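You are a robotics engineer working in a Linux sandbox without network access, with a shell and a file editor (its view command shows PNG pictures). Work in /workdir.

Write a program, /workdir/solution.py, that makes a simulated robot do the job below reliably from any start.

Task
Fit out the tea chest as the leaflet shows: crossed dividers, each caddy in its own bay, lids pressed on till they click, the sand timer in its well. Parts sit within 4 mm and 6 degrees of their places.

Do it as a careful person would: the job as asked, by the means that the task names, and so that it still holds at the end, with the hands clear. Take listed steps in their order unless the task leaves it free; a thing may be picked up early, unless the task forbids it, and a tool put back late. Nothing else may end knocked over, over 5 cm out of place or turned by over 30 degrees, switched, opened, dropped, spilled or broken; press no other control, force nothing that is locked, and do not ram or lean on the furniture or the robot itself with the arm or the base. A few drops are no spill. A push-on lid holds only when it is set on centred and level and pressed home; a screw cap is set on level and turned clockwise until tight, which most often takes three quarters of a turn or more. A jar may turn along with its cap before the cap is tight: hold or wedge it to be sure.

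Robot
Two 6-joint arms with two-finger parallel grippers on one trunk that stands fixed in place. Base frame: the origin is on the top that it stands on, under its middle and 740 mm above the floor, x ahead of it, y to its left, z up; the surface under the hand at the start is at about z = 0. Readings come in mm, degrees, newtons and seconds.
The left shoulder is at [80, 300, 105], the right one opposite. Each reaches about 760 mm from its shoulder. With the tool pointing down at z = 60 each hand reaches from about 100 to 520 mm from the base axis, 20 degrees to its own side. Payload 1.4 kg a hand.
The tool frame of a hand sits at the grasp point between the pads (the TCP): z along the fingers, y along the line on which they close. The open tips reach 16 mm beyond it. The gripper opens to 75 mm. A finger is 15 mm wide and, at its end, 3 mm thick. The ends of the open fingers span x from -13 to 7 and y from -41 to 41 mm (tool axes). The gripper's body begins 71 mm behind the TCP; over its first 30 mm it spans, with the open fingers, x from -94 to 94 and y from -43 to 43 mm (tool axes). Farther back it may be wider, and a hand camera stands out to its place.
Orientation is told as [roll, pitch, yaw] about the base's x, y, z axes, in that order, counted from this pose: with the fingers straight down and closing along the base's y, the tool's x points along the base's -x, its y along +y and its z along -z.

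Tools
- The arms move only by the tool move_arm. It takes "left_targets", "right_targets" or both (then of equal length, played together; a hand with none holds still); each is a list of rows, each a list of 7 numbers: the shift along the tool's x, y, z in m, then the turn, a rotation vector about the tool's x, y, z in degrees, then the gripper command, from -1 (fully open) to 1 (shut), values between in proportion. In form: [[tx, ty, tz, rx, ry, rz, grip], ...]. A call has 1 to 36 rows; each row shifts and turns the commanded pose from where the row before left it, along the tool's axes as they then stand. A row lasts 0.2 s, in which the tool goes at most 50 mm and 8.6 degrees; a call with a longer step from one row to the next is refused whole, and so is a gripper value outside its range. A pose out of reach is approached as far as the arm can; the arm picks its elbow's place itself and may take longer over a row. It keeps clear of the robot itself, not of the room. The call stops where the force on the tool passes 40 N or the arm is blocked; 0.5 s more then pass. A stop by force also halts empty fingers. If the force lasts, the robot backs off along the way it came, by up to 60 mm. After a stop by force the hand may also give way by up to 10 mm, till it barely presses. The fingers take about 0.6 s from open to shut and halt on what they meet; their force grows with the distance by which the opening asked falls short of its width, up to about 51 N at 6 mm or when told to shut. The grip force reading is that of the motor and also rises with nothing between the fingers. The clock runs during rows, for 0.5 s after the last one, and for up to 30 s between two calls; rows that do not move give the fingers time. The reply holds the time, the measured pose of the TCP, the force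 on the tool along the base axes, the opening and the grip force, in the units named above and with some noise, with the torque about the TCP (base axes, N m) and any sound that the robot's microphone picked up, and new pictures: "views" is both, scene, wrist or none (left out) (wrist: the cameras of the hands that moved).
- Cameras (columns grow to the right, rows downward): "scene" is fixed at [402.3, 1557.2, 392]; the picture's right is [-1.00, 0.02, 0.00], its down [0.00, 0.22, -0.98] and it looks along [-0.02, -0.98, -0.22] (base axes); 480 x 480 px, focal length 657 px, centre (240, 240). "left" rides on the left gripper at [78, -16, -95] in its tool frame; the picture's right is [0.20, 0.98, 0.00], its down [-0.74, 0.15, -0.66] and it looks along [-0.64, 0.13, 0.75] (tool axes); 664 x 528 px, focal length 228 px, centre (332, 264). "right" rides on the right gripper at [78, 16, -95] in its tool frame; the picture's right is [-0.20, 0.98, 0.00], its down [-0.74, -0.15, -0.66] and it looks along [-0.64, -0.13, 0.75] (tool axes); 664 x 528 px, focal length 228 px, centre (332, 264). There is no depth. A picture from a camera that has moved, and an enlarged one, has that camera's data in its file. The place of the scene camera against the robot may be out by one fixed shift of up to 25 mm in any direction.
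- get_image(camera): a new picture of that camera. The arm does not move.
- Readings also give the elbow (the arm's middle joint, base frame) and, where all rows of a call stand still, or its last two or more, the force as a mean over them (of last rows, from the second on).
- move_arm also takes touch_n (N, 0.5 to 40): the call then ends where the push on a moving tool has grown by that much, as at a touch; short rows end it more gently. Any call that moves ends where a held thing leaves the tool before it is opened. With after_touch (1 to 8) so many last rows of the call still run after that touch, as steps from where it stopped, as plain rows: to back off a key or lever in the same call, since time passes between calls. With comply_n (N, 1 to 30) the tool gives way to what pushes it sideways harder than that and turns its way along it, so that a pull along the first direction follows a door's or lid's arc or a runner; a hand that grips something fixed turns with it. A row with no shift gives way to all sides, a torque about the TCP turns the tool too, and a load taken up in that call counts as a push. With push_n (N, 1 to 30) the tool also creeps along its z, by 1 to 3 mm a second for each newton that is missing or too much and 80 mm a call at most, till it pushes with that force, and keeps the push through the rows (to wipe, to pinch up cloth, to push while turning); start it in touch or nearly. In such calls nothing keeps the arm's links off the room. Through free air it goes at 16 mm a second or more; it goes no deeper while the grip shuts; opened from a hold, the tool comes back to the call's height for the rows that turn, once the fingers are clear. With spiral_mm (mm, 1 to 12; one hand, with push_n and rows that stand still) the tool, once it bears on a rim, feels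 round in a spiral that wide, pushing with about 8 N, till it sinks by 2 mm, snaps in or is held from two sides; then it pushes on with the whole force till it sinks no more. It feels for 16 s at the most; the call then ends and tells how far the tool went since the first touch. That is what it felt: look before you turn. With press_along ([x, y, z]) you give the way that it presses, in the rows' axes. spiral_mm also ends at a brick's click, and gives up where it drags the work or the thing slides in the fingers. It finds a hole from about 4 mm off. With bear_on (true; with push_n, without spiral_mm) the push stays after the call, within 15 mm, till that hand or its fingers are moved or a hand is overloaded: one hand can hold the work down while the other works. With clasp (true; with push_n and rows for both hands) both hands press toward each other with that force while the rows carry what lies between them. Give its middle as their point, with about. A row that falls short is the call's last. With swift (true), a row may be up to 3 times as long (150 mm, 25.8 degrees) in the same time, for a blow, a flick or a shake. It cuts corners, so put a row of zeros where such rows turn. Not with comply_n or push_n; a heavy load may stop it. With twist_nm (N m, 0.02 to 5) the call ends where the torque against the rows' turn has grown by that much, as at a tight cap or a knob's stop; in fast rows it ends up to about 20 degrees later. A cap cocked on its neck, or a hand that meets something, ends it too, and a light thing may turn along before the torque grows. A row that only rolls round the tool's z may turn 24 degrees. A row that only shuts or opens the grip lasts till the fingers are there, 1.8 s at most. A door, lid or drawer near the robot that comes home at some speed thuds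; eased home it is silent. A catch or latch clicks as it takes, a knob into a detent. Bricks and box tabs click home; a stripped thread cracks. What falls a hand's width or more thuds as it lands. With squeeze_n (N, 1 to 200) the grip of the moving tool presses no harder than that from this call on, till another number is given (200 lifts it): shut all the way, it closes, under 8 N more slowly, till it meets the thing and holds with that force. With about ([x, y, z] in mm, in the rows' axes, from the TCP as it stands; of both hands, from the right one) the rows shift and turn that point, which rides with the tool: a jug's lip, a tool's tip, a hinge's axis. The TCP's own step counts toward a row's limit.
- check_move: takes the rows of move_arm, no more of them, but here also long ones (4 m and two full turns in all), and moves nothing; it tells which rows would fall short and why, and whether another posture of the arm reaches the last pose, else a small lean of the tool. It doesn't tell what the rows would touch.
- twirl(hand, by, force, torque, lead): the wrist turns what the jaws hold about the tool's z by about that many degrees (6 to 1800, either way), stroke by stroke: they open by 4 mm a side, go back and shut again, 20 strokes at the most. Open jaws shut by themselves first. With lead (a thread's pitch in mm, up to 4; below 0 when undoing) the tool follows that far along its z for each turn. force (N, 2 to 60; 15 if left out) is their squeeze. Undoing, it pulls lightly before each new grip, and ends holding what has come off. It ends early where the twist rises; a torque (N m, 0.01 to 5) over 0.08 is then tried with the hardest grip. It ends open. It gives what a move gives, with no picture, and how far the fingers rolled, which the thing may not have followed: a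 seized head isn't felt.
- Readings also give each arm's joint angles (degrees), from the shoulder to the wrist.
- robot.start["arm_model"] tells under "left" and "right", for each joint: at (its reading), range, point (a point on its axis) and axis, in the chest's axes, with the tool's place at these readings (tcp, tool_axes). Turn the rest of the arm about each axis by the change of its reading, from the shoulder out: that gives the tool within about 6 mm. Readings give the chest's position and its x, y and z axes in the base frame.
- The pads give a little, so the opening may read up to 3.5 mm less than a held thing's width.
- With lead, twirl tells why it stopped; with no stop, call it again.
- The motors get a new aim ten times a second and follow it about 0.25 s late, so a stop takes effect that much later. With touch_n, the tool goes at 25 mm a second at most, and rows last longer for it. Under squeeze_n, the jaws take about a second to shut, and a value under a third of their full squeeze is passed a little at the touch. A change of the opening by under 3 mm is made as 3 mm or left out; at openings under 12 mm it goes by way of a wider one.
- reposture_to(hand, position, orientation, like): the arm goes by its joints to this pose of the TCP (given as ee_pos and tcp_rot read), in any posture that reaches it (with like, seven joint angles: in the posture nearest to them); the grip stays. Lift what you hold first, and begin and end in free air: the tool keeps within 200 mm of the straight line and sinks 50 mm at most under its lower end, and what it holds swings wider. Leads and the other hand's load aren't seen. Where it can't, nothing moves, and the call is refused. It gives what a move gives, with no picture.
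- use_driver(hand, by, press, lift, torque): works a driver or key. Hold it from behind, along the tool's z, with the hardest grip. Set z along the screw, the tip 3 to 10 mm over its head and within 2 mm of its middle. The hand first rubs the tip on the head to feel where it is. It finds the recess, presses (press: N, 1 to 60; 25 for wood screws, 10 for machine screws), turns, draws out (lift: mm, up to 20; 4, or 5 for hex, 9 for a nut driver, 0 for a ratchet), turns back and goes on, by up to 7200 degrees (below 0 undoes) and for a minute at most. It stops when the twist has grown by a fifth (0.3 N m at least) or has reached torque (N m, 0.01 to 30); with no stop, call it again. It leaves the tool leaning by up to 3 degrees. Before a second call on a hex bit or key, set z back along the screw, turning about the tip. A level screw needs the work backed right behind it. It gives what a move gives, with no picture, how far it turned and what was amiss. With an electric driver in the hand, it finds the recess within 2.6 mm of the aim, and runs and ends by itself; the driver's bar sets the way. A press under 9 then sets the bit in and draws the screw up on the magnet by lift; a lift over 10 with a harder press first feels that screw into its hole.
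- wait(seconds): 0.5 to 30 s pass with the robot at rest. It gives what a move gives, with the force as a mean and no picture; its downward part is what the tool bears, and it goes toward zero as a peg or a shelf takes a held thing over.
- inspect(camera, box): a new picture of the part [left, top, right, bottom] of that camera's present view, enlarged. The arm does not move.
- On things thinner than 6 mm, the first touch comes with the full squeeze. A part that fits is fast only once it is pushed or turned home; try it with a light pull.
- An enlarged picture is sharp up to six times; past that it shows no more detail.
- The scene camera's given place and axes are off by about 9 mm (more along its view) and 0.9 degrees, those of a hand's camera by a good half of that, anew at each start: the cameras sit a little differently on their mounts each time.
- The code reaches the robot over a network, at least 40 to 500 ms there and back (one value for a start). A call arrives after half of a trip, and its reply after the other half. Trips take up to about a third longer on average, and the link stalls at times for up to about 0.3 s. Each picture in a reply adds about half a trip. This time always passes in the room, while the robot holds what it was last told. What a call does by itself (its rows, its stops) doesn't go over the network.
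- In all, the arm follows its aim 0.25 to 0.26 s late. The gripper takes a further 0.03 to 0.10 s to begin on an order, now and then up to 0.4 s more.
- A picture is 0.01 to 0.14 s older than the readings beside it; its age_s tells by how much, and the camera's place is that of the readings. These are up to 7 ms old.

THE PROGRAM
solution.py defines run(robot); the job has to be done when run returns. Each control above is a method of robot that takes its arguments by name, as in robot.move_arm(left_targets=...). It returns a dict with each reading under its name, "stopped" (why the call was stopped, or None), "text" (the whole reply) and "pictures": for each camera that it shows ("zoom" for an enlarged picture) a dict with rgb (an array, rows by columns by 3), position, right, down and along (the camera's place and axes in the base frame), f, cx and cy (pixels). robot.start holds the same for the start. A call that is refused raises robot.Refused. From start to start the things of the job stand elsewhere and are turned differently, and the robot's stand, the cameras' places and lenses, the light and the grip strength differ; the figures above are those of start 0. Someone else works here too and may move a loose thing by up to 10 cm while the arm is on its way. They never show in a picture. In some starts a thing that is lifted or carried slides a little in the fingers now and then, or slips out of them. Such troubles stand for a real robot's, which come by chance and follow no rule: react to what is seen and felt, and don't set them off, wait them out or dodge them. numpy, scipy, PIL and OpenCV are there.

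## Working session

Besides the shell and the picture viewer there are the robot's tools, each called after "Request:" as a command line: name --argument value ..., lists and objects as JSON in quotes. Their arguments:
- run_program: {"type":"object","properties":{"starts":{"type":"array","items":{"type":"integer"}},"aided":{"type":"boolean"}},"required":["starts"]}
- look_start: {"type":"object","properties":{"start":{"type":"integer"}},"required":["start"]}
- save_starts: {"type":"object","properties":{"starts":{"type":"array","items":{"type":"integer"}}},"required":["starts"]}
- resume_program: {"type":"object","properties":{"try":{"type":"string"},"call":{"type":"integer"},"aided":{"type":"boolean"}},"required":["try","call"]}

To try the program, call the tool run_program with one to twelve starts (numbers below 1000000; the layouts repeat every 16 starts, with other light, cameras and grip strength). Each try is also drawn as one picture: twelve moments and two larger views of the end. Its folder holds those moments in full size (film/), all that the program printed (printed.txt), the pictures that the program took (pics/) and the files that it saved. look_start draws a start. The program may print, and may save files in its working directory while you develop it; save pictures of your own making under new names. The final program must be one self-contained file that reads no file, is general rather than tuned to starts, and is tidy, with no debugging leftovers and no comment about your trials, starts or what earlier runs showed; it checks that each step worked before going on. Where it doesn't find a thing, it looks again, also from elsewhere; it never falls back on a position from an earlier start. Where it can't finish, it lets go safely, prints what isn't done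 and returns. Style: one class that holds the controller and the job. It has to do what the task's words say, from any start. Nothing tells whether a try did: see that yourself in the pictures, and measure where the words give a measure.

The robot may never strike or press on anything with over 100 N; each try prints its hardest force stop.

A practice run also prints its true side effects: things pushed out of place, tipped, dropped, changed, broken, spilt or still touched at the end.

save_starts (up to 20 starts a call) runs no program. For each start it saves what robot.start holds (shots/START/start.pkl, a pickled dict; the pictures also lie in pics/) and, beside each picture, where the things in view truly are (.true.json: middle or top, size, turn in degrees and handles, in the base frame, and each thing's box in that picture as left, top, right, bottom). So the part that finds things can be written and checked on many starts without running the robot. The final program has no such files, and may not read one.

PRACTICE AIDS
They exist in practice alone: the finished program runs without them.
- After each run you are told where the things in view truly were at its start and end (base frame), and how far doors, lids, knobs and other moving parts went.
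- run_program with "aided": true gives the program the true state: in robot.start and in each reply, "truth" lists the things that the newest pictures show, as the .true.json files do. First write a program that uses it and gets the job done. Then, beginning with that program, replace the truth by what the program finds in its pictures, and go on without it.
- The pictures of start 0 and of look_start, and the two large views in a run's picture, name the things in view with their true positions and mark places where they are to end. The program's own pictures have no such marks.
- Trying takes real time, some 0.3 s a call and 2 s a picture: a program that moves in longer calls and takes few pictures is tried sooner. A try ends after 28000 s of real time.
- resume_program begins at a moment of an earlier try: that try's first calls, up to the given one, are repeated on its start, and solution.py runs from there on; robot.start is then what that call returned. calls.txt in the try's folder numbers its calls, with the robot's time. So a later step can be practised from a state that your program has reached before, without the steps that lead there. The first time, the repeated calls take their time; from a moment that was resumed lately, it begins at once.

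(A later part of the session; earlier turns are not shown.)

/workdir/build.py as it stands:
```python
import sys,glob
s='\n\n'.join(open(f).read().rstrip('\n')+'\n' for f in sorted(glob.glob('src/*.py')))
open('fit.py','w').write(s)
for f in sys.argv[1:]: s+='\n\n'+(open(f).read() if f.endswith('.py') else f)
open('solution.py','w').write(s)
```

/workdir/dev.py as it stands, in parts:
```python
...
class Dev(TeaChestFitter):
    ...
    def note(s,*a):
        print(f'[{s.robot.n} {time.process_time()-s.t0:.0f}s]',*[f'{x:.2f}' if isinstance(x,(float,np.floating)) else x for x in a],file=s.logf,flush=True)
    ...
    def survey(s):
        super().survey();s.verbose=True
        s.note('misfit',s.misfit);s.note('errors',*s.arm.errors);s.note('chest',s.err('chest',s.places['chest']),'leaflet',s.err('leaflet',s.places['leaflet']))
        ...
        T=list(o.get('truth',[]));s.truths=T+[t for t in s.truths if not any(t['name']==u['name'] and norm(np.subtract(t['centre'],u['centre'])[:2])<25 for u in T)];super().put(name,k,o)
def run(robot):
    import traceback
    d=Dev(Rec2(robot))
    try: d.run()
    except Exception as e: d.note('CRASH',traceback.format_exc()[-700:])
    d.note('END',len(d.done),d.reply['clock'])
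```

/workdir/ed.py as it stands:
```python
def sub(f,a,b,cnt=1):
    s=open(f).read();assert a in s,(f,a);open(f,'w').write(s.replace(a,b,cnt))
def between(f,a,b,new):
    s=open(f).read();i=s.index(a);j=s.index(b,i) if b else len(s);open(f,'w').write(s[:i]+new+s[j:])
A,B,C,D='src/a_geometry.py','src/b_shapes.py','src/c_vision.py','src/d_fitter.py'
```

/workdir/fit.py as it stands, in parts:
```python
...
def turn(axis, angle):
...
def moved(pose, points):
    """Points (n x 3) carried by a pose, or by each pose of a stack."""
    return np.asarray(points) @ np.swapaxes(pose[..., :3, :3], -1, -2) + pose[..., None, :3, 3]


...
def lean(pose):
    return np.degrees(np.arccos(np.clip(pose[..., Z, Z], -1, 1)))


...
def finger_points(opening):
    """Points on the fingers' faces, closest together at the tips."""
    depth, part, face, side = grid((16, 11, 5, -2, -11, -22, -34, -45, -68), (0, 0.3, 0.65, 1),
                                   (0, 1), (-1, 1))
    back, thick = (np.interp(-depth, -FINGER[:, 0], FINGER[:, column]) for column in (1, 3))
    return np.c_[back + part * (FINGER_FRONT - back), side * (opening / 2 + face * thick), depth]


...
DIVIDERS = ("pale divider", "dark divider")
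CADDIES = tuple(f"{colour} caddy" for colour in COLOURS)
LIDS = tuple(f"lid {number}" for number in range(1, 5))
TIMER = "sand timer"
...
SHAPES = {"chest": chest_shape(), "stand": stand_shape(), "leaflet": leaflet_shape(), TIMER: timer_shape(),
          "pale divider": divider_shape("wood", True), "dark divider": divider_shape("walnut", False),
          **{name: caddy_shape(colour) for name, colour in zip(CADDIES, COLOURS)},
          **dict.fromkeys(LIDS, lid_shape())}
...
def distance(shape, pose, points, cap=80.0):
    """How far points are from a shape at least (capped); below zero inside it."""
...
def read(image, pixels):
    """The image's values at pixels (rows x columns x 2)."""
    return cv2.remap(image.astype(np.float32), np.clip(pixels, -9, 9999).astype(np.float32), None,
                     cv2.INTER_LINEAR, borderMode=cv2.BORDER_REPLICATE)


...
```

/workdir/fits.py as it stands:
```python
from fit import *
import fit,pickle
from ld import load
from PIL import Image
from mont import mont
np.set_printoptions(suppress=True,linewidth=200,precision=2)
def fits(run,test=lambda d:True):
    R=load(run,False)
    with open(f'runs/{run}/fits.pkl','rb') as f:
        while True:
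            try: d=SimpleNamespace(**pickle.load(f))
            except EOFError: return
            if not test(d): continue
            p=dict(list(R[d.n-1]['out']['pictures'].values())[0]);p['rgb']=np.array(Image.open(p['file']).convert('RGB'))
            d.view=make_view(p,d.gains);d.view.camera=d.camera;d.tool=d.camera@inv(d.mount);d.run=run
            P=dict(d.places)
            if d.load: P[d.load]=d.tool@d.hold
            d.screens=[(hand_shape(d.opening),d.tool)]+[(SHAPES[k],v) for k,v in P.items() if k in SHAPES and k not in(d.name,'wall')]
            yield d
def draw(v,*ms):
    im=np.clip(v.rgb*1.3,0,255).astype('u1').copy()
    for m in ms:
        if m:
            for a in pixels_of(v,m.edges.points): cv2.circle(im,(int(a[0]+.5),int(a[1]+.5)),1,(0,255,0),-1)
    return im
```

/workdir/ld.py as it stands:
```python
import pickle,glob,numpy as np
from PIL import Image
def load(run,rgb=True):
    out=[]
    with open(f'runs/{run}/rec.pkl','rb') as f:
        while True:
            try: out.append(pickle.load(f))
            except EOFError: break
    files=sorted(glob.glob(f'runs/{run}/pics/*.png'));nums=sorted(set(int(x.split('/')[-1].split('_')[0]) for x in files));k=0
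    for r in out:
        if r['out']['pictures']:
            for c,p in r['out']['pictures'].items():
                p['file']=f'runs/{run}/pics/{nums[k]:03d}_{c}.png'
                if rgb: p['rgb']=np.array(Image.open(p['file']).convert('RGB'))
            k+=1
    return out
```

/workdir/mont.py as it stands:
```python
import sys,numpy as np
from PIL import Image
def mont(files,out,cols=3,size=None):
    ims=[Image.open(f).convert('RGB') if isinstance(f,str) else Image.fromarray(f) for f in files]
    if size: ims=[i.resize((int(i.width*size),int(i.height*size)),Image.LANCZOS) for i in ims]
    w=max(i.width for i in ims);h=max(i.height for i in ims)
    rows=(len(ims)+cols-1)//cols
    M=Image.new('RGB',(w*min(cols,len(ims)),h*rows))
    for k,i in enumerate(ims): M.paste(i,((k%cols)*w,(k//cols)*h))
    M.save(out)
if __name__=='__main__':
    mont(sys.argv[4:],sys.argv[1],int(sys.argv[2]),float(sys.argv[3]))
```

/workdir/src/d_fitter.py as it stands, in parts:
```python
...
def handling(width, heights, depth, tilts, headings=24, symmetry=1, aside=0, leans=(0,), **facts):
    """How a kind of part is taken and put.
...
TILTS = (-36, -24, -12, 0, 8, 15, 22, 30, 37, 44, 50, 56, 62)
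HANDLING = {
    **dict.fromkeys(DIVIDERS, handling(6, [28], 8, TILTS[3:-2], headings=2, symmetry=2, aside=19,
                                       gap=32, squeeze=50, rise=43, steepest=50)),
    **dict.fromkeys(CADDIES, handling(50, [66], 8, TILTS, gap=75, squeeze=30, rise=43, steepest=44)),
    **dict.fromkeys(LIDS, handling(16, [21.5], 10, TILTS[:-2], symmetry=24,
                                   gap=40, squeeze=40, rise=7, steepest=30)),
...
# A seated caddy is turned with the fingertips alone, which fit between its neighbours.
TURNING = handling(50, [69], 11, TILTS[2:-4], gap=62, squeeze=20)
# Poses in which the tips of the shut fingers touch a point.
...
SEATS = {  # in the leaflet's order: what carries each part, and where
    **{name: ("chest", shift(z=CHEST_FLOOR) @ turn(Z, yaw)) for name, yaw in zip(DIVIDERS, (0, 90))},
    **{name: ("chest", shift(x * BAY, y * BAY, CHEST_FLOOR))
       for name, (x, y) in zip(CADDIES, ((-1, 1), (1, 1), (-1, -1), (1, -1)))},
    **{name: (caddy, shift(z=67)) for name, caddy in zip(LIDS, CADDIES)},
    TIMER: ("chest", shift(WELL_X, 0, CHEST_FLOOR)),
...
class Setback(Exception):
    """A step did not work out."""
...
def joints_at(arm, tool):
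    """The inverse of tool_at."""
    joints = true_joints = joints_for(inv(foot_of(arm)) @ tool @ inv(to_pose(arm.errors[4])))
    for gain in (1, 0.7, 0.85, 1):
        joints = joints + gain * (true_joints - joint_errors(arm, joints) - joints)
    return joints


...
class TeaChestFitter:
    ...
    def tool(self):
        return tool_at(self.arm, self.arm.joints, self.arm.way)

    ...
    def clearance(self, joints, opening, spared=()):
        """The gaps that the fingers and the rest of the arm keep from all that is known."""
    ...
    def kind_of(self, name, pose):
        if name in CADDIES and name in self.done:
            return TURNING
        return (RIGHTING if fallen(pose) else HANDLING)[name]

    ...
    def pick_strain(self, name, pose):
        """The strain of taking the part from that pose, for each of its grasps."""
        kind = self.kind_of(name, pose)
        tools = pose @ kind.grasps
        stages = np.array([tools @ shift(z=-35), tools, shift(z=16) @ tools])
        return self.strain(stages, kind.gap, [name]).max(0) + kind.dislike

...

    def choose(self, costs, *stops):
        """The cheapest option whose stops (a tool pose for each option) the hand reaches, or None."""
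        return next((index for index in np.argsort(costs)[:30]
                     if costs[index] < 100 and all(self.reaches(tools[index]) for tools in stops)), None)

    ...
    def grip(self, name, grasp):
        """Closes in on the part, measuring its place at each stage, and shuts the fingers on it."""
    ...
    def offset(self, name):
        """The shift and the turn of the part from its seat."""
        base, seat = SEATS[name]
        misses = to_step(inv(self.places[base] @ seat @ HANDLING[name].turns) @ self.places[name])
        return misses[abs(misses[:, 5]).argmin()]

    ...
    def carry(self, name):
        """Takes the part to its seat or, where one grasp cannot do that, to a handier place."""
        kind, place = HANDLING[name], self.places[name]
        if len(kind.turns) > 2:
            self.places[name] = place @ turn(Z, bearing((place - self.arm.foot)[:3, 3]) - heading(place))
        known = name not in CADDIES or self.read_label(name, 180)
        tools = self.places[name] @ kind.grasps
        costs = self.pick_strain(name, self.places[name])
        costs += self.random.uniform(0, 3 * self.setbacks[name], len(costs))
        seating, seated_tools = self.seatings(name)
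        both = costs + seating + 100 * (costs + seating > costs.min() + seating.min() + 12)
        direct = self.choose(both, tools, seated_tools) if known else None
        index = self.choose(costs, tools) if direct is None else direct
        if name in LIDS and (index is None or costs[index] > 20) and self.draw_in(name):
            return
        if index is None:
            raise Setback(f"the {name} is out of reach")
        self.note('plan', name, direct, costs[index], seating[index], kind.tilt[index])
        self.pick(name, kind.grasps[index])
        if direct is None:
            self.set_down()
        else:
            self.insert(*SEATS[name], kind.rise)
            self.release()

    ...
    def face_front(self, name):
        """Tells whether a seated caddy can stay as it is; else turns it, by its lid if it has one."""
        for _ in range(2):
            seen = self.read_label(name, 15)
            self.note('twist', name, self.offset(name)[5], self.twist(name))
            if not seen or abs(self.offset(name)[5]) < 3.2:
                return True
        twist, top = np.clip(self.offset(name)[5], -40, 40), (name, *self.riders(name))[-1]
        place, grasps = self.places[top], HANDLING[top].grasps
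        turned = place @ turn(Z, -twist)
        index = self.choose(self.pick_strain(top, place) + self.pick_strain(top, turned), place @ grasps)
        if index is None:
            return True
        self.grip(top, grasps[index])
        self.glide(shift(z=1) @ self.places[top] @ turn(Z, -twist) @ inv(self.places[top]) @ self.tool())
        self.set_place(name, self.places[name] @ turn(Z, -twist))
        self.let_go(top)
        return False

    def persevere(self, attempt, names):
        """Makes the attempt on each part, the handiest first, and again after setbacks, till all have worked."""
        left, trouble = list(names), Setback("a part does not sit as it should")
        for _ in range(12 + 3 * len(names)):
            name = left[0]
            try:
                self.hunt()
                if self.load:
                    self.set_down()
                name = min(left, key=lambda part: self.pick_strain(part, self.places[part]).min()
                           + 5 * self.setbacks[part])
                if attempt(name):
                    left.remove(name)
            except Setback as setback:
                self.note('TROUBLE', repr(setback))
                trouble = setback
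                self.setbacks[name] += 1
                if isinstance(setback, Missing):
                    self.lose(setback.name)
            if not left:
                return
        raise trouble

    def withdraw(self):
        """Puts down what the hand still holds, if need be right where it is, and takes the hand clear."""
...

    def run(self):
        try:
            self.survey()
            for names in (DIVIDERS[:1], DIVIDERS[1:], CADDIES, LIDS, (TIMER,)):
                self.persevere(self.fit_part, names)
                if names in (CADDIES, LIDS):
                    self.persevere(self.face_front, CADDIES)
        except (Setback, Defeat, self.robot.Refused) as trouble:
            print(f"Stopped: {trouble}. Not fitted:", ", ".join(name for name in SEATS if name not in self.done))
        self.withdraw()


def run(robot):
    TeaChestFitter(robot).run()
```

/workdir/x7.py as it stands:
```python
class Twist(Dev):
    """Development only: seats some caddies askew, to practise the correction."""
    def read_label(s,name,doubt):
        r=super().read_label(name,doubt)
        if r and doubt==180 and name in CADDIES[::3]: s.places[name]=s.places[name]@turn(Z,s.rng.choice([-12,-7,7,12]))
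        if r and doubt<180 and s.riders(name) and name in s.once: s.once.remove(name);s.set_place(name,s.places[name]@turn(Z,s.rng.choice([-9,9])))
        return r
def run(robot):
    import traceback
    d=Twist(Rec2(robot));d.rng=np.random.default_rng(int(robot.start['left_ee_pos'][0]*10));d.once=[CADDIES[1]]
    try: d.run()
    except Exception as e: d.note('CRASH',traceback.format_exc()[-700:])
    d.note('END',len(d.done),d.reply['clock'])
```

```bash
cd /workdir; cat > tw.py <<'E'
import glob,re,sys,numpy as np
np.set_printoptions(suppress=True,linewidth=200,precision=1)
for f in sorted(glob.glob(f'runs/{sys.argv[1]}*/log.txt')):
    t=open(f).read()
    T=np.array(re.findall(r'twist \w+ caddy (\S+) (\S+)',t),float).reshape(-1,2);L=np.array(re.findall(r'label \w+ caddy (\S+) \d+ \[.* (\S+) *\]',t),float)
    ok=L[:,0]>.3;e=T[:,0]-T[:,1]
    print(f[5:-8],'views',len(L),'hit',ok.sum(),'weakest',L[ok,0].min(),'maxerr',abs(L[ok,1]).max(),'| twist err',e.mean().round(1),e.std().round(1),np.sort(abs(e))[-3:])
E
python tw.py 033; ./fl 033; ./ex 033_start12 320 460 90 | head -40
```

```text
033_start12 views 54 hit 51 weakest 0.56 maxerr 1.1 | twist err -0.4 0.2 [0.6 0.9 1.4]
033_start2 views 19 hit 17 weakest 0.79 maxerr 1.1 | twist err -0.6 2.5 [0.8 1.  9.1]
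033_start5 views 47 hit 45 weakest 0.62 maxerr 1.0 | twist err 0.2 1.4 [1.  1.  8.9]
033_start7 views 18 hit 17 weakest 0.78 maxerr 1.0 | twist err 0.7 2.4 [0.3 0.4 8.9]
033_start9 views 43 hit 41 weakest 0.74 maxerr 1.4 | twist err -0.2 1.6 [0.9 1.  8.9]
== runs/033_start12
[200] Missing('the red caddy')
[230] rest 0 [ 380 -420] 9.48
[394] Setback('the fingers do not get round the red caddy')
[778] END 6 1086.10
== runs/033_start2
[392] rest 0 [580 500] 8.00
[459] rest 0 [340 380] 7.72
[526] rest 0 [540 240] 7.34
[611] END 11 973.30
== runs/033_start5
[305] Setback('the fingers do not get round the yellow caddy')
[735] rest 0 [440 480] 5.15
[822] END 11 1361.40
== runs/033_start7
[395] rest 0 [560 420 ] 6.40
[464] rest 0 [540 320 ] 5.78
[531] rest 0 [540 320 ] 5.58
[616] END 11 836.30
== runs/033_start9
[152] Missing('the yellow caddy')
[220] REPLY stopped in row 4 (left hand): the held thing left the tool; the commanded pose is no
[221] Missing('the blue caddy')
[297] stand up blue caddy -24 89 92 14 40.28
[312] rest 90 [153 -86] -6.25
[324] stand up blue caddy 121 90 52 42 9.88
[338] rest 0 [180 -59] 5.20
[438] Setback('the fingers do not get round the yellow caddy')
[746] rest 0 [520 400] 8.08
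[800] rest 0 [480 460] 8.02
[891] END 11 1350.40
[324] closed 48.50 [-0.81 0.29 -0.7 -0.1 -0.12 0.33]
[334] wiggle 2.50 [-1.22 -2.43 25.96 -0.03 -0.02 -0.73]
[335] down [ 1.87 -3.39 0.46 -0.49 -0.34 -0.25]
[338] sits red caddy [ 2.04 -3.62 -0.02 0. 0. -0.38]
[343] label green caddy 0.56 213 [-2.4 -2.3 -0.3 -1. ]
[343] twist green caddy -0.90 -0.00
[347] label yellow caddy 1.15 112 [ 4.1 1.9 -0.9 0. ]
[347] twist yellow caddy 5.79 5.99
[351] label yellow caddy 1.33 111 [ 4. 2.4 -0.9 0.1]
[351] twist yellow caddy 5.79 5.99
[363] closed 48.80 [-0.24 -0.64 0.38 -0.14 0.05 0.15]
[371] label yellow caddy 1.28 93 [ 1.7 1.8 -1.1 0.3]
[371] twist yellow caddy 0.00 0.00
[375] label blue caddy 1.39 222 [-2.6 -1. -0.6 -0.4]
[375] twist blue caddy -0.66 -0.06
[379] label red caddy 1.26 223 [-2.2 -0.3 -0.1 -0.4]
[379] twist red caddy -12.38 -12.08
[383] label red caddy 0.88 159 [ 1.5 -0.8 -1.1 -1.1]
[383] twist red caddy -13.38 -11.98
[394] TROUBLE Setback('the fingers do not get round the red caddy')
[399] label red caddy 1.24 234 [-1.7 1.4 -0.2 -0.1]
[399] twist red caddy -12.38 -11.98
[403] label red caddy 1.29 227 [-1.2 -0.5 -0.4 -0.6]
[403] twist red caddy -12.38 -11.98
[414] TROUBLE Setback('the fingers do not get round the red caddy')
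[419] label red caddy 1.30 228 [-2. 0.3 0.2 -0.3]
[419] twist red caddy -12.38 -11.98
[423] label red caddy 1.24 235 [-1.1 0.7 0.3 -0.3]
[423] twist red caddy -12.38 -12.08
[434] TROUBLE Setback('the fingers do not get round the red caddy')
[439] label red caddy 1.22 231 [-2. 1.3 -0.3 -0.2]
[439] twist red caddy -12.38 -11.98
[444] label red caddy 1.19 126 [ 1.9 0.5 -1.6 0.5]
[444] twist red caddy -11.38 -11.98
[455] TROUBLE Setback('the fingers do not get round the red caddy')
[460] label red caddy 1.27 231 [-1.3 -0.1 0.2 -0.4]
[460] twist red caddy -12.38 -11.98
```

```bash
cd /workdir && grep -c "do not get" runs/033*/log.txt; grep -E "^\[(38[6-9]|39[0-4]) " runs/033_start12/log.txt | cut -c1-120; python - <<'E'
from ld import load
for run,a,b,arm in(('033_start12',388,394,'right'),('033_start5',299,305,'left'),('033_start9',432,438,'left')):
  for r in load(run,False)[a-1:b]:
    o=r['out']
    if r['name']=='move_arm': print(r['n']+1,len(r['args'][arm+'_targets']),o[arm+'_ee_pos'],o[arm+'_tcp_rot'],o[arm+'_wrist_force'],o[arm+'_opening'],str(o['stopped'])[:60])
E
python mont.py v/a.png 3 0.7 runs/033_start12/o0393.jpg runs/033_start5/o0304.jpg runs/033_start9/o0437.jpg
```

```text
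runs/033_start12/log.txt:20
runs/033_start2/log.txt:0
runs/033_start5/log.txt:14
runs/033_start7/log.txt:0
runs/033_start9/log.txt:11
[386 72s]  fit chest q0.91 c0.76 sh0.60 [ 0.7  1.7  2.   0.2  0.2 -0.3]
[387 72s]  fit sand timer q0.96 c0.21 sh0.42 [ 1.4 -1.3  0.5 -0.  -0.   0. ]
[387 72s]  fit chest q0.95 c0.76 sh0.59 [-0.1  0.1 -0.4  0.1  0.1 -0. ]
[389 72s]  fit chest q0.90 c0.75 sh0.53 [-0.7 -0.4 -0.2  0.2  0.2 -0.2]
[391 73s]  fit red caddy q0.91 c0.44 sh0.91 [-1.3  1.1 -0.5 -0.   0.1  0. ]
[393 73s]  fit red caddy q0.93 c0.39 sh0.88 [-0.8  0.2 -0.   0.   0.   0. ]
[394 73s] TROUBLE Setback('the fingers do not get round the red caddy')
388 6 [338.8, -186.9, 118.5] [6.6, 9.8, -43.6] [0.9, 0.7, 0.6] 61.9 None
390 2 [338.5, -184.7, 112.7] [7.2, 9.6, -43.5] [2.3, -1.0, 1.4] 61.9 None
392 7 [331.8, -178.3, 91.9] [7.8, 11.0, -43.5] [-1.5, -0.1, -0.9] 61.9 stopped in row 7 (right hand): the force on the tool changed
394 3 [332.3, -178.5, 91.8] [7.9, 11.1, -43.5] [-1.7, -0.2, -1.4] 61.9 stopped in row 3 (right hand): the force on the tool changed
299 6 [391.5, 70.8, 118.4] [1.1, -1.6, -95.0] [0.3, -0.7, 0.7] 62.0 None
301 2 [391.7, 70.8, 109.3] [0.9, -1.6, -94.9] [3.1, -2.0, 0.6] 62.0 None
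303 6 [388.5, 74.7, 91.5] [1.1, -1.4, -95.6] [-1.5, 1.7, -0.8] 62.0 stopped in row 6 (left hand): the force on the tool changed 
305 4 [389.2, 76.5, 89.6] [0.9, -1.0, -95.4] [-1.0, 0.6, 0.1] 61.7 stopped in row 3 (left hand): the force on the tool changed 
432 6 [236.8, 311.5, 116.7] [3.8, 3.1, 68.2] [1.1, 1.1, 0.6] 62.6 None
434 2 [237.5, 312.5, 108.9] [3.3, 2.6, 68.7] [1.1, 0.0, 0.1] 62.6 None
436 7 [236.1, 311.6, 88.3] [4.1, 3.5, 69.0] [-0.1, -0.2, -0.7] 62.6 stopped in row 7 (left hand): the force on the tool changed 
438 3 [235.0, 311.2, 86.8] [4.3, 3.7, 69.2] [0.1, -0.3, -0.3] 62.6 stopped in row 3 (left hand): the force on the tool changed 
```

View /workdir/v/a.png

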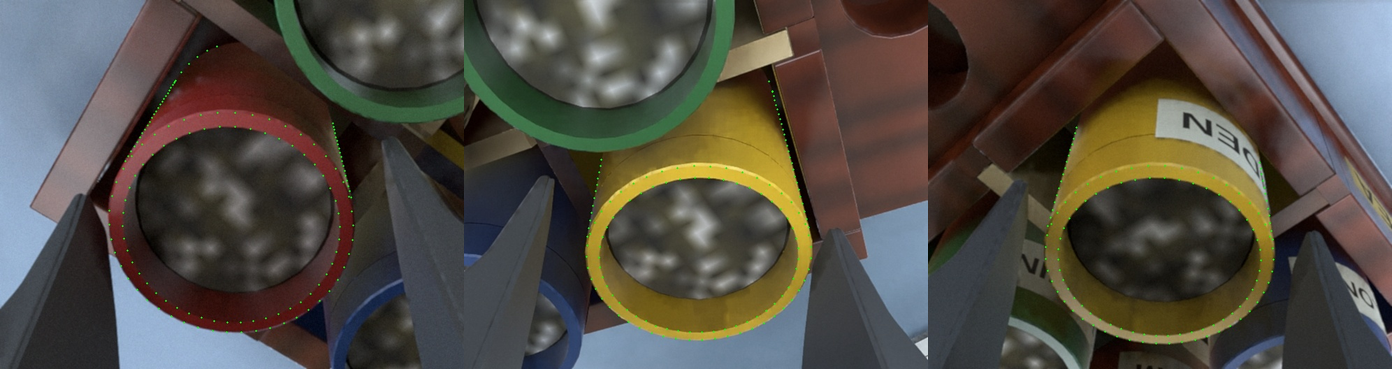

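```bash
cd /workdir && python - <<'E'
from fits import *
import re
for run in('033_start12','033_start5','033_start9','033_start2','033_start7','032_start9','032_start12','032_start2'):
  t=open(f'runs/{run}/log.txt').read()
  bad={int(x)-1 for x in re.findall(r'\[(\d+) \d+s\] TROUBLE Setback\(.the fingers',t)[:3]}
  good={int(x)-2 for x in re.findall(r'\[(\d+) \d+s\] closed 4',t)}
  for d in fits(run,lambda d:d.n in bad|good and d.name in CADDIES and d.out[2,3]>4 and lean(d.out)<5):
    g=[(distance(SHAPES[k],d.places[k],moved(d.tool,finger_points(d.opening)))) for k in CADDIES if k!=d.name];g=np.min(g,0)
    print(run,d.n,'BAD' if d.n in bad else 'ok ','rim in tool',moved(inv(d.tool)@d.out,[(0,0,74)])[0].round(1),'tilt',np.degrees(np.arcsin(d.tool[2,0])).round(),'gap',g.min().round(1),'nb',*[p.round() for k in CADDIES if k!=d.name for p in moved(inv(d.tool)@d.places[k],[(0,0,74)]) if norm(p[:2])<72])
E
```

```text
033_start12 361 ok  rim in tool [1.4 0.1 1.5] tilt 0.0 gap 9.5 nb [40. 45.  2.] [ 49. -37.   2.]
033_start12 393 BAD rim in tool [-2.4 -1.8  6.7] tilt 13.0 gap 4.7 nb [37. 39. 16.] [-43.  36.  -2.]
033_start12 413 BAD rim in tool [-2.6 -0.1  7.8] tilt 13.0 gap 5.1 nb [36. 41. 17.] [-44.  36.  -1.]
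033_start12 433 BAD rim in tool [-1.2 -1.2  8.8] tilt 13.0 gap 4.6 nb [37. 40. 18.] [-43.  35.   0.]
033_start5 304 BAD rim in tool [-4.   2.9  9.4] tilt 1.0 gap 3.5 nb [ 44. -26.   9.] [-36. -44.   9.]
033_start5 324 ok  rim in tool [-2.   1.   4.2] tilt 0.0 gap 1.9 nb [-48.  34.   4.] [-39. -47.   5.]
033_start5 356 BAD rim in tool [-5.6 -0.2  6.2] tilt 1.0 gap 1.5 nb [ 43. -29.   7.] [-37. -46.   6.]
033_start5 376 BAD rim in tool [-1.6  0.7 12.8] tilt 0.0 gap 2.0 nb [ 46. -28.  13.] [-33. -45.  12.]
033_start5 617 ok  rim in tool [-1.7  0.6  6.4] tilt 0.0 gap 1.5 nb [ 45. -29.   7.] [-35. -47.   6.]
033_start9 405 ok  rim in tool [-1.7  0.8  3.6] tilt 0.0 gap 3.6 nb [-43. -37.   2.] [ 39. -42.   3.]
033_start9 437 BAD rim in tool [-2.6 -0.7  7.5] tilt 1.0 gap 3.9 nb [-49. -37.   7.] [-40.  45.   8.]
033_start9 457 BAD rim in tool [-4.  -0.5  4.6] tilt 1.0 gap 2.3 nb [-49. -37.   4.] [-41.  44.   5.]
033_start9 477 BAD rim in tool [-4.4 -1.4  4.2] tilt 1.0 gap 2.6 nb [-49. -38.   3.] [-41.  43.   4.]
033_start9 657 ok  rim in tool [-3.  -1.2  4.4] tilt 1.0 gap 1.8 nb [-48. -37.   4.] [-40.  44.   5.]
033_start2 301 ok  rim in tool [1.3 0.  2.8] tilt 0.0 gap 10.5 nb [40. 47.  3.] [ 51. -36.   3.]
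033_start2 337 ok  rim in tool [-0.4  0.5  2.8] tilt -0.0 gap 4.5 nb [-47. -32.   3.] [ 36. -43.   2.]
033_start7 304 ok  rim in tool [-0.2 -0.7  0.7] tilt -0.0 gap 3.3 nb [ 41. -46.   2.] [-44. -42.   1.]
033_start7 336 ok  rim in tool [-3.4 -1.8  2.9] tilt -7.0 gap 3.4 nb [42. 34. -4.] [-41.  46.   4.]
032_start9 286 BAD rim in tool [-1.6  0.9 21.3] tilt -15.0 gap 3.5 nb [ 45. -28.   9.] [27. 51. 14.]
032_start9 302 ok  rim in tool [ 0.  -1.3  3. ] tilt 0.0 gap 10.2 nb [42. 41.  4.] [ 44. -40.   4.]
032_start9 333 ok  rim in tool [-1.2  0.7  1.5] tilt -8.0 gap 1.0 nb [ 47. -29.  -5.] [31. 48. -3.]
032_start12 349 ok  rim in tool [-2.5  0.4  3.9] tilt -15.0 gap 6.8 nb [37. 47. -6.] [ 46. -36.  -9.]
032_start12 390 BAD rim in tool [-5.1 -0.9  6.8] tilt -14.0 gap 2.9 nb [-49.  27.  21.] [-34. -52.  16.]
032_start12 407 ok  rim in tool [-4.1  0.8  3.9] tilt -22.0 gap 6.5 nb [-39.  38.  21.] [-43. -43.  22.]
032_start2 305 ok  rim in tool [-0.4 -1.4  3.5] tilt -15.0 gap 5.7 nb [36. 43. -7.] [ 45. -40.  -9.]
032_start2 336 ok  rim in tool [-5.6  1.2  1.9] tilt -30.0 gap 5.2 nb [-37.  47.  23.] [-47. -35.  29.]
```

```bash
cd /workdir && cat > e17.py <<'E'
from ed import *
sub(D,"handling(50, [69], 11, TILTS[2:-4], gap=62, squeeze=20)","handling(50, [70], 12, TILTS[2:-4], headings=72, aside=-3, gap=60, squeeze=20)")
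sub(D,'''        place, grasps = self.places[top], HANDLING[top].grasps
        turned = place @ turn(Z, -twist)
        index = self.choose(self.pick_strain(top, place) + self.pick_strain(top, turned), place @ grasps)
        if index is None:
            return True
        self.grip(top, grasps[index])
''','''        place, kind = self.places[top], self.kind_of(top, self.places[top])
        fingers, _ = self.clearance(joints_at(self.arm, place @ kind.grasps), kind.gap, [name, top])
        costs = self.pick_strain(top, place) + np.maximum(12 - fingers, 0)
        index = self.choose(costs + self.whims(name, len(costs)), place @ kind.grasps)
        if index is None:
            raise Setback(f"the {name} cannot be turned")
        self.note('turn', top, fingers[index], kind.tilt[index])
        self.grip(top, kind.grasps[index])
''')
sub(D,'''        costs = self.pick_strain(name, self.places[name])
        costs += self.random.uniform(0, 3 * self.setbacks[name], len(costs))
''','''        costs = self.pick_strain(name, self.places[name]) + self.whims(name, len(tools))
''')
sub(D,'''    def choose(self''','''    def whims(self, name, count):
        """Random costs that make the choice of a grasp vary after setbacks."""
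        return self.random.uniform(0, 3 * self.setbacks[name], count)

    def choose(self''')
sub(D,"def persevere(self, attempt, names):","def persevere(self, attempt, names, rounds):")
sub(D,"for _ in range(12 + 3 * len(names)):","for _ in range(rounds):")
between(D,"    def run(self):","\n\ndef run(robot)",'''    def run(self):
        try:
            self.survey()
            for names in (DIVIDERS[:1], DIVIDERS[1:], CADDIES, LIDS, (TIMER,)):
                self.persevere(self.fit_part, names, 12 + 3 * len(names))
                if names in (CADDIES, LIDS):
                    with suppress(Setback):
                        self.persevere(self.face_front, CADDIES, 11)
        except (Setback, Defeat, self.robot.Refused) as trouble:
            print(f"Stopped: {trouble}.")
        for name in SEATS:
            if name not in self.done:
                print(f"Not done: the {name} is not fitted.")
            elif name in CADDIES and abs(self.offset(name)[5]) > 6:
                print(f"Not done: the label of the {name} does not face the front.")
        self.withdraw()
''')
E
python e17.py; sed -i 's/name in CADDIES\[::3\]/True/' x7.py; python build.py dev.py x7.py && python -c "import solution"
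```

```text
(no output)
```

Request:
run_program --starts '[9,12,5]' --aided true

```text
start 9: the program ran to its end; ended at 917 s after 599 calls; force stops 0; side effects: none; picture: runs/034_start9/film.png
truly, at the start (base frame, mm): tea chest middle [261.0, 338.0, 26.0], turned -60.0 degrees; pale divider middle [454.0, 265.0, 30.0], turned -39.0 degrees; dark divider middle [421.0, 224.0, 30.0], turned -39.0 degrees; tea caddy middle [149.0, 174.0, 37.0], turned -89.0 degrees; tea caddy middle [382.0, 77.0, 37.0], turned -4.0 degrees; tea caddy middle [134.0, 65.0, 37.0], turned 116.0 degrees; sand timer middle [286.0, 101.0, 39.0], turned 20.0 degrees; caddy lid middle [510.0, 371.0, 14.0], turned 31.0 degrees; caddy lid middle [420.0, 440.0, 14.0], turned -81.0 degrees; caddy lid middle [639.0, 591.0, 14.0], turned -117.0 degrees; caddy lid middle [700.0, 402.0, 14.0], turned 76.0 degrees; divider stand middle [437.0, 244.0, 10.0], turned -129.0 degrees; leaflet middle [507.0, -40.0, 133.0], turned -139.0 degrees
truly, at the end (base frame, mm): tea chest middle [262.0, 338.0, 26.0], turned -60.0 degrees; pale divider middle [250.0, 357.0, 31.0], turned -60.0 degrees; dark divider middle [250.0, 357.0, 31.0], turned 30.0 degrees; tea caddy middle [260.0, 395.0, 46.0], turned -58.0 degrees; tea caddy middle [289.0, 347.0, 46.0], turned -60.0 degrees; tea caddy middle [209.0, 368.0, 46.0], turned -60.0 degrees; tea caddy middle [238.0, 317.0, 46.0], turned -61.0 degrees; sand timer middle [294.0, 280.0, 48.0], turned 61.0 degrees; caddy lid middle [289.0, 347.0, 90.0], turned 35.0 degrees; caddy lid middle [260.0, 395.0, 90.0], turned -58.0 degrees; caddy lid middle [238.0, 317.0, 90.0], turned -148.0 degrees; caddy lid middle [209.0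, 368.0, 90.0], turned 89.0 degrees; divider stand middle [438.0, 244.0, 10.0], turned -129.0 degrees; leaflet middle [507.0, -40.0, 133.0], turned -139.0 degrees

start 12: the program ran to its end; ended at 810 s after 560 calls; force stops 0; side effects: none; picture: runs/034_start12/film.png
truly, at the start (base frame, mm): tea chest middle [365.0, -134.0, 26.0], turned 87.0 degrees; pale divider middle [236.0, 44.0, 30.0], turned 41.0 degrees; dark divider middle [270.0, 6.0, 30.0], turned 41.0 degrees; tea caddy middle [514.0, -248.0, 37.0], turned -13.0 degrees; tea caddy middle [586.0, -436.0, 37.0], turned -115.0 degrees; tea caddy middle [342.0, -433.0, 37.0], turned 99.0 degrees; tea caddy middle [629.0, -267.0, 37.0], turned 57.0 degrees; sand timer middle [468.0, -360.0, 39.0], turned -147.0 degrees; caddy lid middle [285.0, 145.0, 14.0], turned 140.0 degrees; caddy lid middle [86.0, 102.0, 14.0], turned -69.0 degrees; caddy lid middle [-14.0, 141.0, 14.0], turned -2.0 degrees; caddy lid middle [32.0, -149.0, 14.0], turned 36.0 degrees; divider stand middle [253.0, 25.0, 10.0], turned -49.0 degrees; leaflet middle [638.0, -36.0, 133.0], turned -47.0 degrees
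truly, at the end (base frame, mm): tea chest middle [365.0, -134.0, 26.0], turned 87.0 degrees; pale divider middle [364.0, -157.0, 31.0], turned 87.0 degrees; dark divider middle [364.0, -157.0, 31.0], turned -3.0 degrees; tea caddy middle [332.0, -185.0, 46.0], turned 88.0 degrees; tea caddy middle [338.0, -128.0, 46.0], turned 88.0 degrees; tea caddy middle [391.0, -187.0, 46.0], turned 88.0 degrees; tea caddy middle [396.0, -128.0, 46.0], turned 87.0 degrees; sand timer middle [369.0, -66.0, 48.0], turned -111.0 degrees; caddy lid middle [391.0, -187.0, 90.0], turned 89.0 degrees; caddy lid middle [338.0, -128.0, 90.0], turned -141.0 degrees; caddy lid middle [396.0, -128.0, 90.0], turned -120.0 degrees; caddy lid middle [332.0, -185.0, 90.0], turned -7.0 degrees; divider stand middle [253.0, 26.0, 10.0], turned -48.0 degrees

start 5: the program ran to its end; ended at 973 s after 584 calls; force stops 0; side effects: none; picture: runs/034_start5/film.png
truly, at the start (base frame, mm): tea chest middle [375.0, 97.0, 26.0], turned 26.0 degrees; pale divider middle [401.0, 356.0, 30.0], turned -48.0 degrees; dark divider middle [363.0, 321.0, 30.0], turned -48.0 degrees; tea caddy middle [386.0, -151.0, 37.0], turned 131.0 degrees; tea caddy middle [264.0, 209.0, 37.0], turned 49.0 degrees; tea caddy middle [207.0, 19.0, 37.0], turned 49.0 degrees; tea caddy middle [128.0, 82.0, 37.0], turned 118.0 degrees; sand timer middle [137.0, -206.0, 39.0], turned -72.0 degrees; caddy lid middle [586.0, 418.0, 14.0], turned -76.0 degrees; caddy lid middle [653.0, 551.0, 14.0], turned 124.0 degrees; caddy lid middle [473.0, 238.0, 14.0], turned 14.0 degrees; caddy lid middle [323.0, 444.0, 14.0], turned -176.0 degrees; divider stand middle [382.0, 338.0, 10.0], turned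 -138.0 degrees; leaflet middle [626.0, -31.0, 133.0], turned -134.0 degrees
truly, at the end (base frame, mm): tea chest middle [376.0, 96.0, 26.0], turned 26.0 degrees; pale divider middle [355.0, 86.0, 31.0], turned 26.0 degrees; dark divider middle [355.0, 87.0, 31.0], turned -64.0 degrees; tea caddy middle [317.0, 99.0, 46.0], turned 26.0 degrees; tea caddy middle [367.0, 126.0, 46.0], turned 26.0 degrees; tea caddy middle [344.0, 47.0, 46.0], turned 26.0 degrees; tea caddy middle [393.0, 73.0, 46.0], turned 27.0 degrees; sand timer middle [435.0, 126.0, 48.0], turned -8.0 degrees; caddy lid middle [344.0, 47.0, 90.0], turned -122.0 degrees; caddy lid middle [393.0, 73.0, 90.0], turned 59.0 degrees; caddy lid middle [317.0, 99.0, 90.0], turned -13.0 degrees; caddy lid middle [367.0, 126.0, 90.0], turned 121.0 degrees; divider stand middle [382.0, 338.0, 10.0], turned -138.0 degrees
```

```bash
cd /workdir; python tw.py 034; ./fl 034; grep -h "\] turn" runs/034*/log.txt | cut -d' ' -f4- | tr '\n' ';'
```

```text
034_start12 views 23 hit 21 weakest 0.76 maxerr 1.8 | twist err -0.2 2.4 [1.3 1.7 9. ]
034_start5 views 23 hit 21 weakest 0.46 maxerr 2.0 | twist err 0.4 2.2 [0.7 1.2 9. ]
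034_start9 views 21 hit 21 weakest 0.99 maxerr 1.5 | twist err 0.3 2.3 [1.  1.4 9. ]
== runs/034_start12
[561] END 11 810.30
== runs/034_start5
[495] rest 0 [440 480] 5.17
[585] END 11 973.30
== runs/034_start9
[459] rest 0 [520 400] 8.12
[513] rest 0 [480 480] 8.13
[600] END 11 916.90
red caddy 13.16 15;green caddy 10.23 15;blue caddy 10.56 22;yellow caddy 9.30 15;red caddy 9.38 15;green caddy 11.20 22;blue caddy 6.71 15;yellow caddy 7.87 15;red caddy 6.89 15;yellow caddy 11.15 15;blue caddy 11.96 22;green caddy 7.68 15;
```

```bash
cd /workdir && cat slips.py; python slips.py 0 2>&1 | cut -c1-200 | tail -50
```

```text
import sys,glob,numpy as np
from ld import load
for d in sorted(sum([glob.glob(f'runs/{p}*') for p in sys.argv[1:]],[])):
    try: R=load(d[5:],False)
    except Exception: continue
    for i,(a,b) in enumerate(zip(R,R[1:])):
        if b['name']!='move_arm': continue
        h='left' if 'left_targets' in b['args'] else 'right'
        P=[r for r in R[:i+1] if r['name']=='move_arm' and h+'_targets' in r['args']]
        if not P: continue
        a=P[-1]
        if a['args'][h+'_targets'][-1][6]==1 and a['out'][h+'_opening']>4 and b['out'][h+'_opening']<a['out'][h+'_opening']-3.5:
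            T=[t for r in R[i+1:i+14] for t in r['out'].get('truth',[])];T0=[t for r in R[:i] for t in r['out'].get('truth',[])]
            new={(t['name'][-5:],*map(int,t['centre']),t['tilt']) for t in T if all(np.linalg.norm(np.subtract(t['centre'],u['centre']))>3 for u in T0)}
            print(d[5:],b['n'],len(b['args'][h+'_targets']),a['out'][h+'_opening'],np.int_(a['out'][h+'_ee_pos']),np.int_(b['out'][h+'_ee_pos']),list(new)[:2])
024_start4 349 27 14.5 [518 610  50] [504 439 193] [('y lid', 519, 491, 14, 0)]
025_start11 317 24 14.6 [588 583  49] [477 507 153] [('y lid', 524, 540, 14, 0)]
025_start13 331 24 14.6 [324 167  46] [382  11 188] [('y lid', 390, 87, 14, 0)]
025_start9 441 20 27.1 [286 114  91] [287 114 150] [('timer', 290, 98, 39, 0)]
025_start9 442 3 7.8 [287 114 150] [287 114 150] [('timer', 290, 98, 39, 0)]
026_start104 163 30 48.5 [134 -62  90] [135 -63 146] [('caddy', 162, -57, 37, 0)]
026_start104 164 3 29.0 [135 -63 146] [136 -63 147] [('caddy', 162, -57, 37, 0)]
026_start11 396 27 14.6 [665 519  45] [578 384 170] [('y lid', 639, 427, 14, 1), ('y lid', 607, 420, 25, 92)]
026_start11 421 23 14.6 [636 430  46] [517 339  58] [('y lid', 501, 319, 14, 0)]
027_start165 187 18 49.0 [261 205  88] [263 205 181] [('caddy', 362, 242, 25, 90), ('caddy', 356, 233, 25, 90)]
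027_start165 188 3 23.8 [263 205 181] [263 205 181] [('caddy', 356, 233, 25, 90)]
028_start5 492 36 48.7 [483 436  45] [482 435 120] [('caddy', 541, 414, 25, 90)]
028_start5 493 3 20.1 [482 435 120] [482 435 120] [('caddy', 541, 414, 25, 90)]
028_start5 701 7 49.0 [601 258 150] [594 258 142] [('y lid', 588, 439, 14, 0), ('caddy', 546, 370, 25, 90)]
030_start1 360 36 48.4 [328  -2  47] [241 -16 189] [('caddy', 215, -195, 25, 90), ('caddy', 214, -194, 25, 90)]
030_start1 441 23 48.4 [386  30  86] [387  31 168] [('caddy', 390, -33, 25, 90), ('caddy', 276, -80, 25, 90)]
030_start1 442 3 28.6 [387  31 168] [387  31 168] [('caddy', 306, -67, 25, 90), ('caddy', 276, -80, 25, 90)]
030_start6 478 27 48.5 [236  -6  48] [239 -29 164] [('caddy', 176, -48, 25, 90)]
030_start6 479 3 18.6 [239 -29 164] [239 -30 164] [('caddy', 176, -48, 25, 90)]
031_start13 279 31 48.6 [ 396 -468   44] [ 396 -466  108] [('caddy', 406, -492, 25, 90)]
031_start13 280 3 29.1 [ 396 -466  108] [ 396 -466  107] [('caddy', 406, -492, 25, 90)]
031_start13 588 22 14.4 [174 -25  48] [237 -48 159] [('y lid', 192, -3, 14, 0)]
031_start6 149 18 49.0 [274  70  85] [274  71 171] [('caddy', 347, -7, 25, 90)]
031_start6 150 3 15.4 [274  71 171] [274  71 171] [('caddy', 347, -7, 25, 90)]
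031_start6 182 17 49.0 [186  54  88] [238 103 195] [('caddy', 180, -59, 25, 90), ('caddy', 181, -60, 25, 90)]
031_start6 373 36 48.5 [151 -20  45] [151 -19 118] [('caddy', 185, -21, 25, 90)]
033_start9 219 36 48.7 [144  80  85] [144  81 140] [('caddy', 126, 13, 25, 90)]
033_start9 220 3 14.7 [144  81 140] [144  81 140] [('caddy', 126, 13, 25, 90)]
```

```bash
cd /workdir && python build.py dev.py && cat > ok.py <<'E'
import sys,glob,numpy as np
from ld import load
w=lambda a,p=360:(a+p/2)%p-p/2
for d in sorted(glob.glob('runs/'+sys.argv[1]+'*')):
    t=open(d+'/printed.txt').read().strip()
    if t: print(d,t[:300])
E
```

```text
(no output)
```

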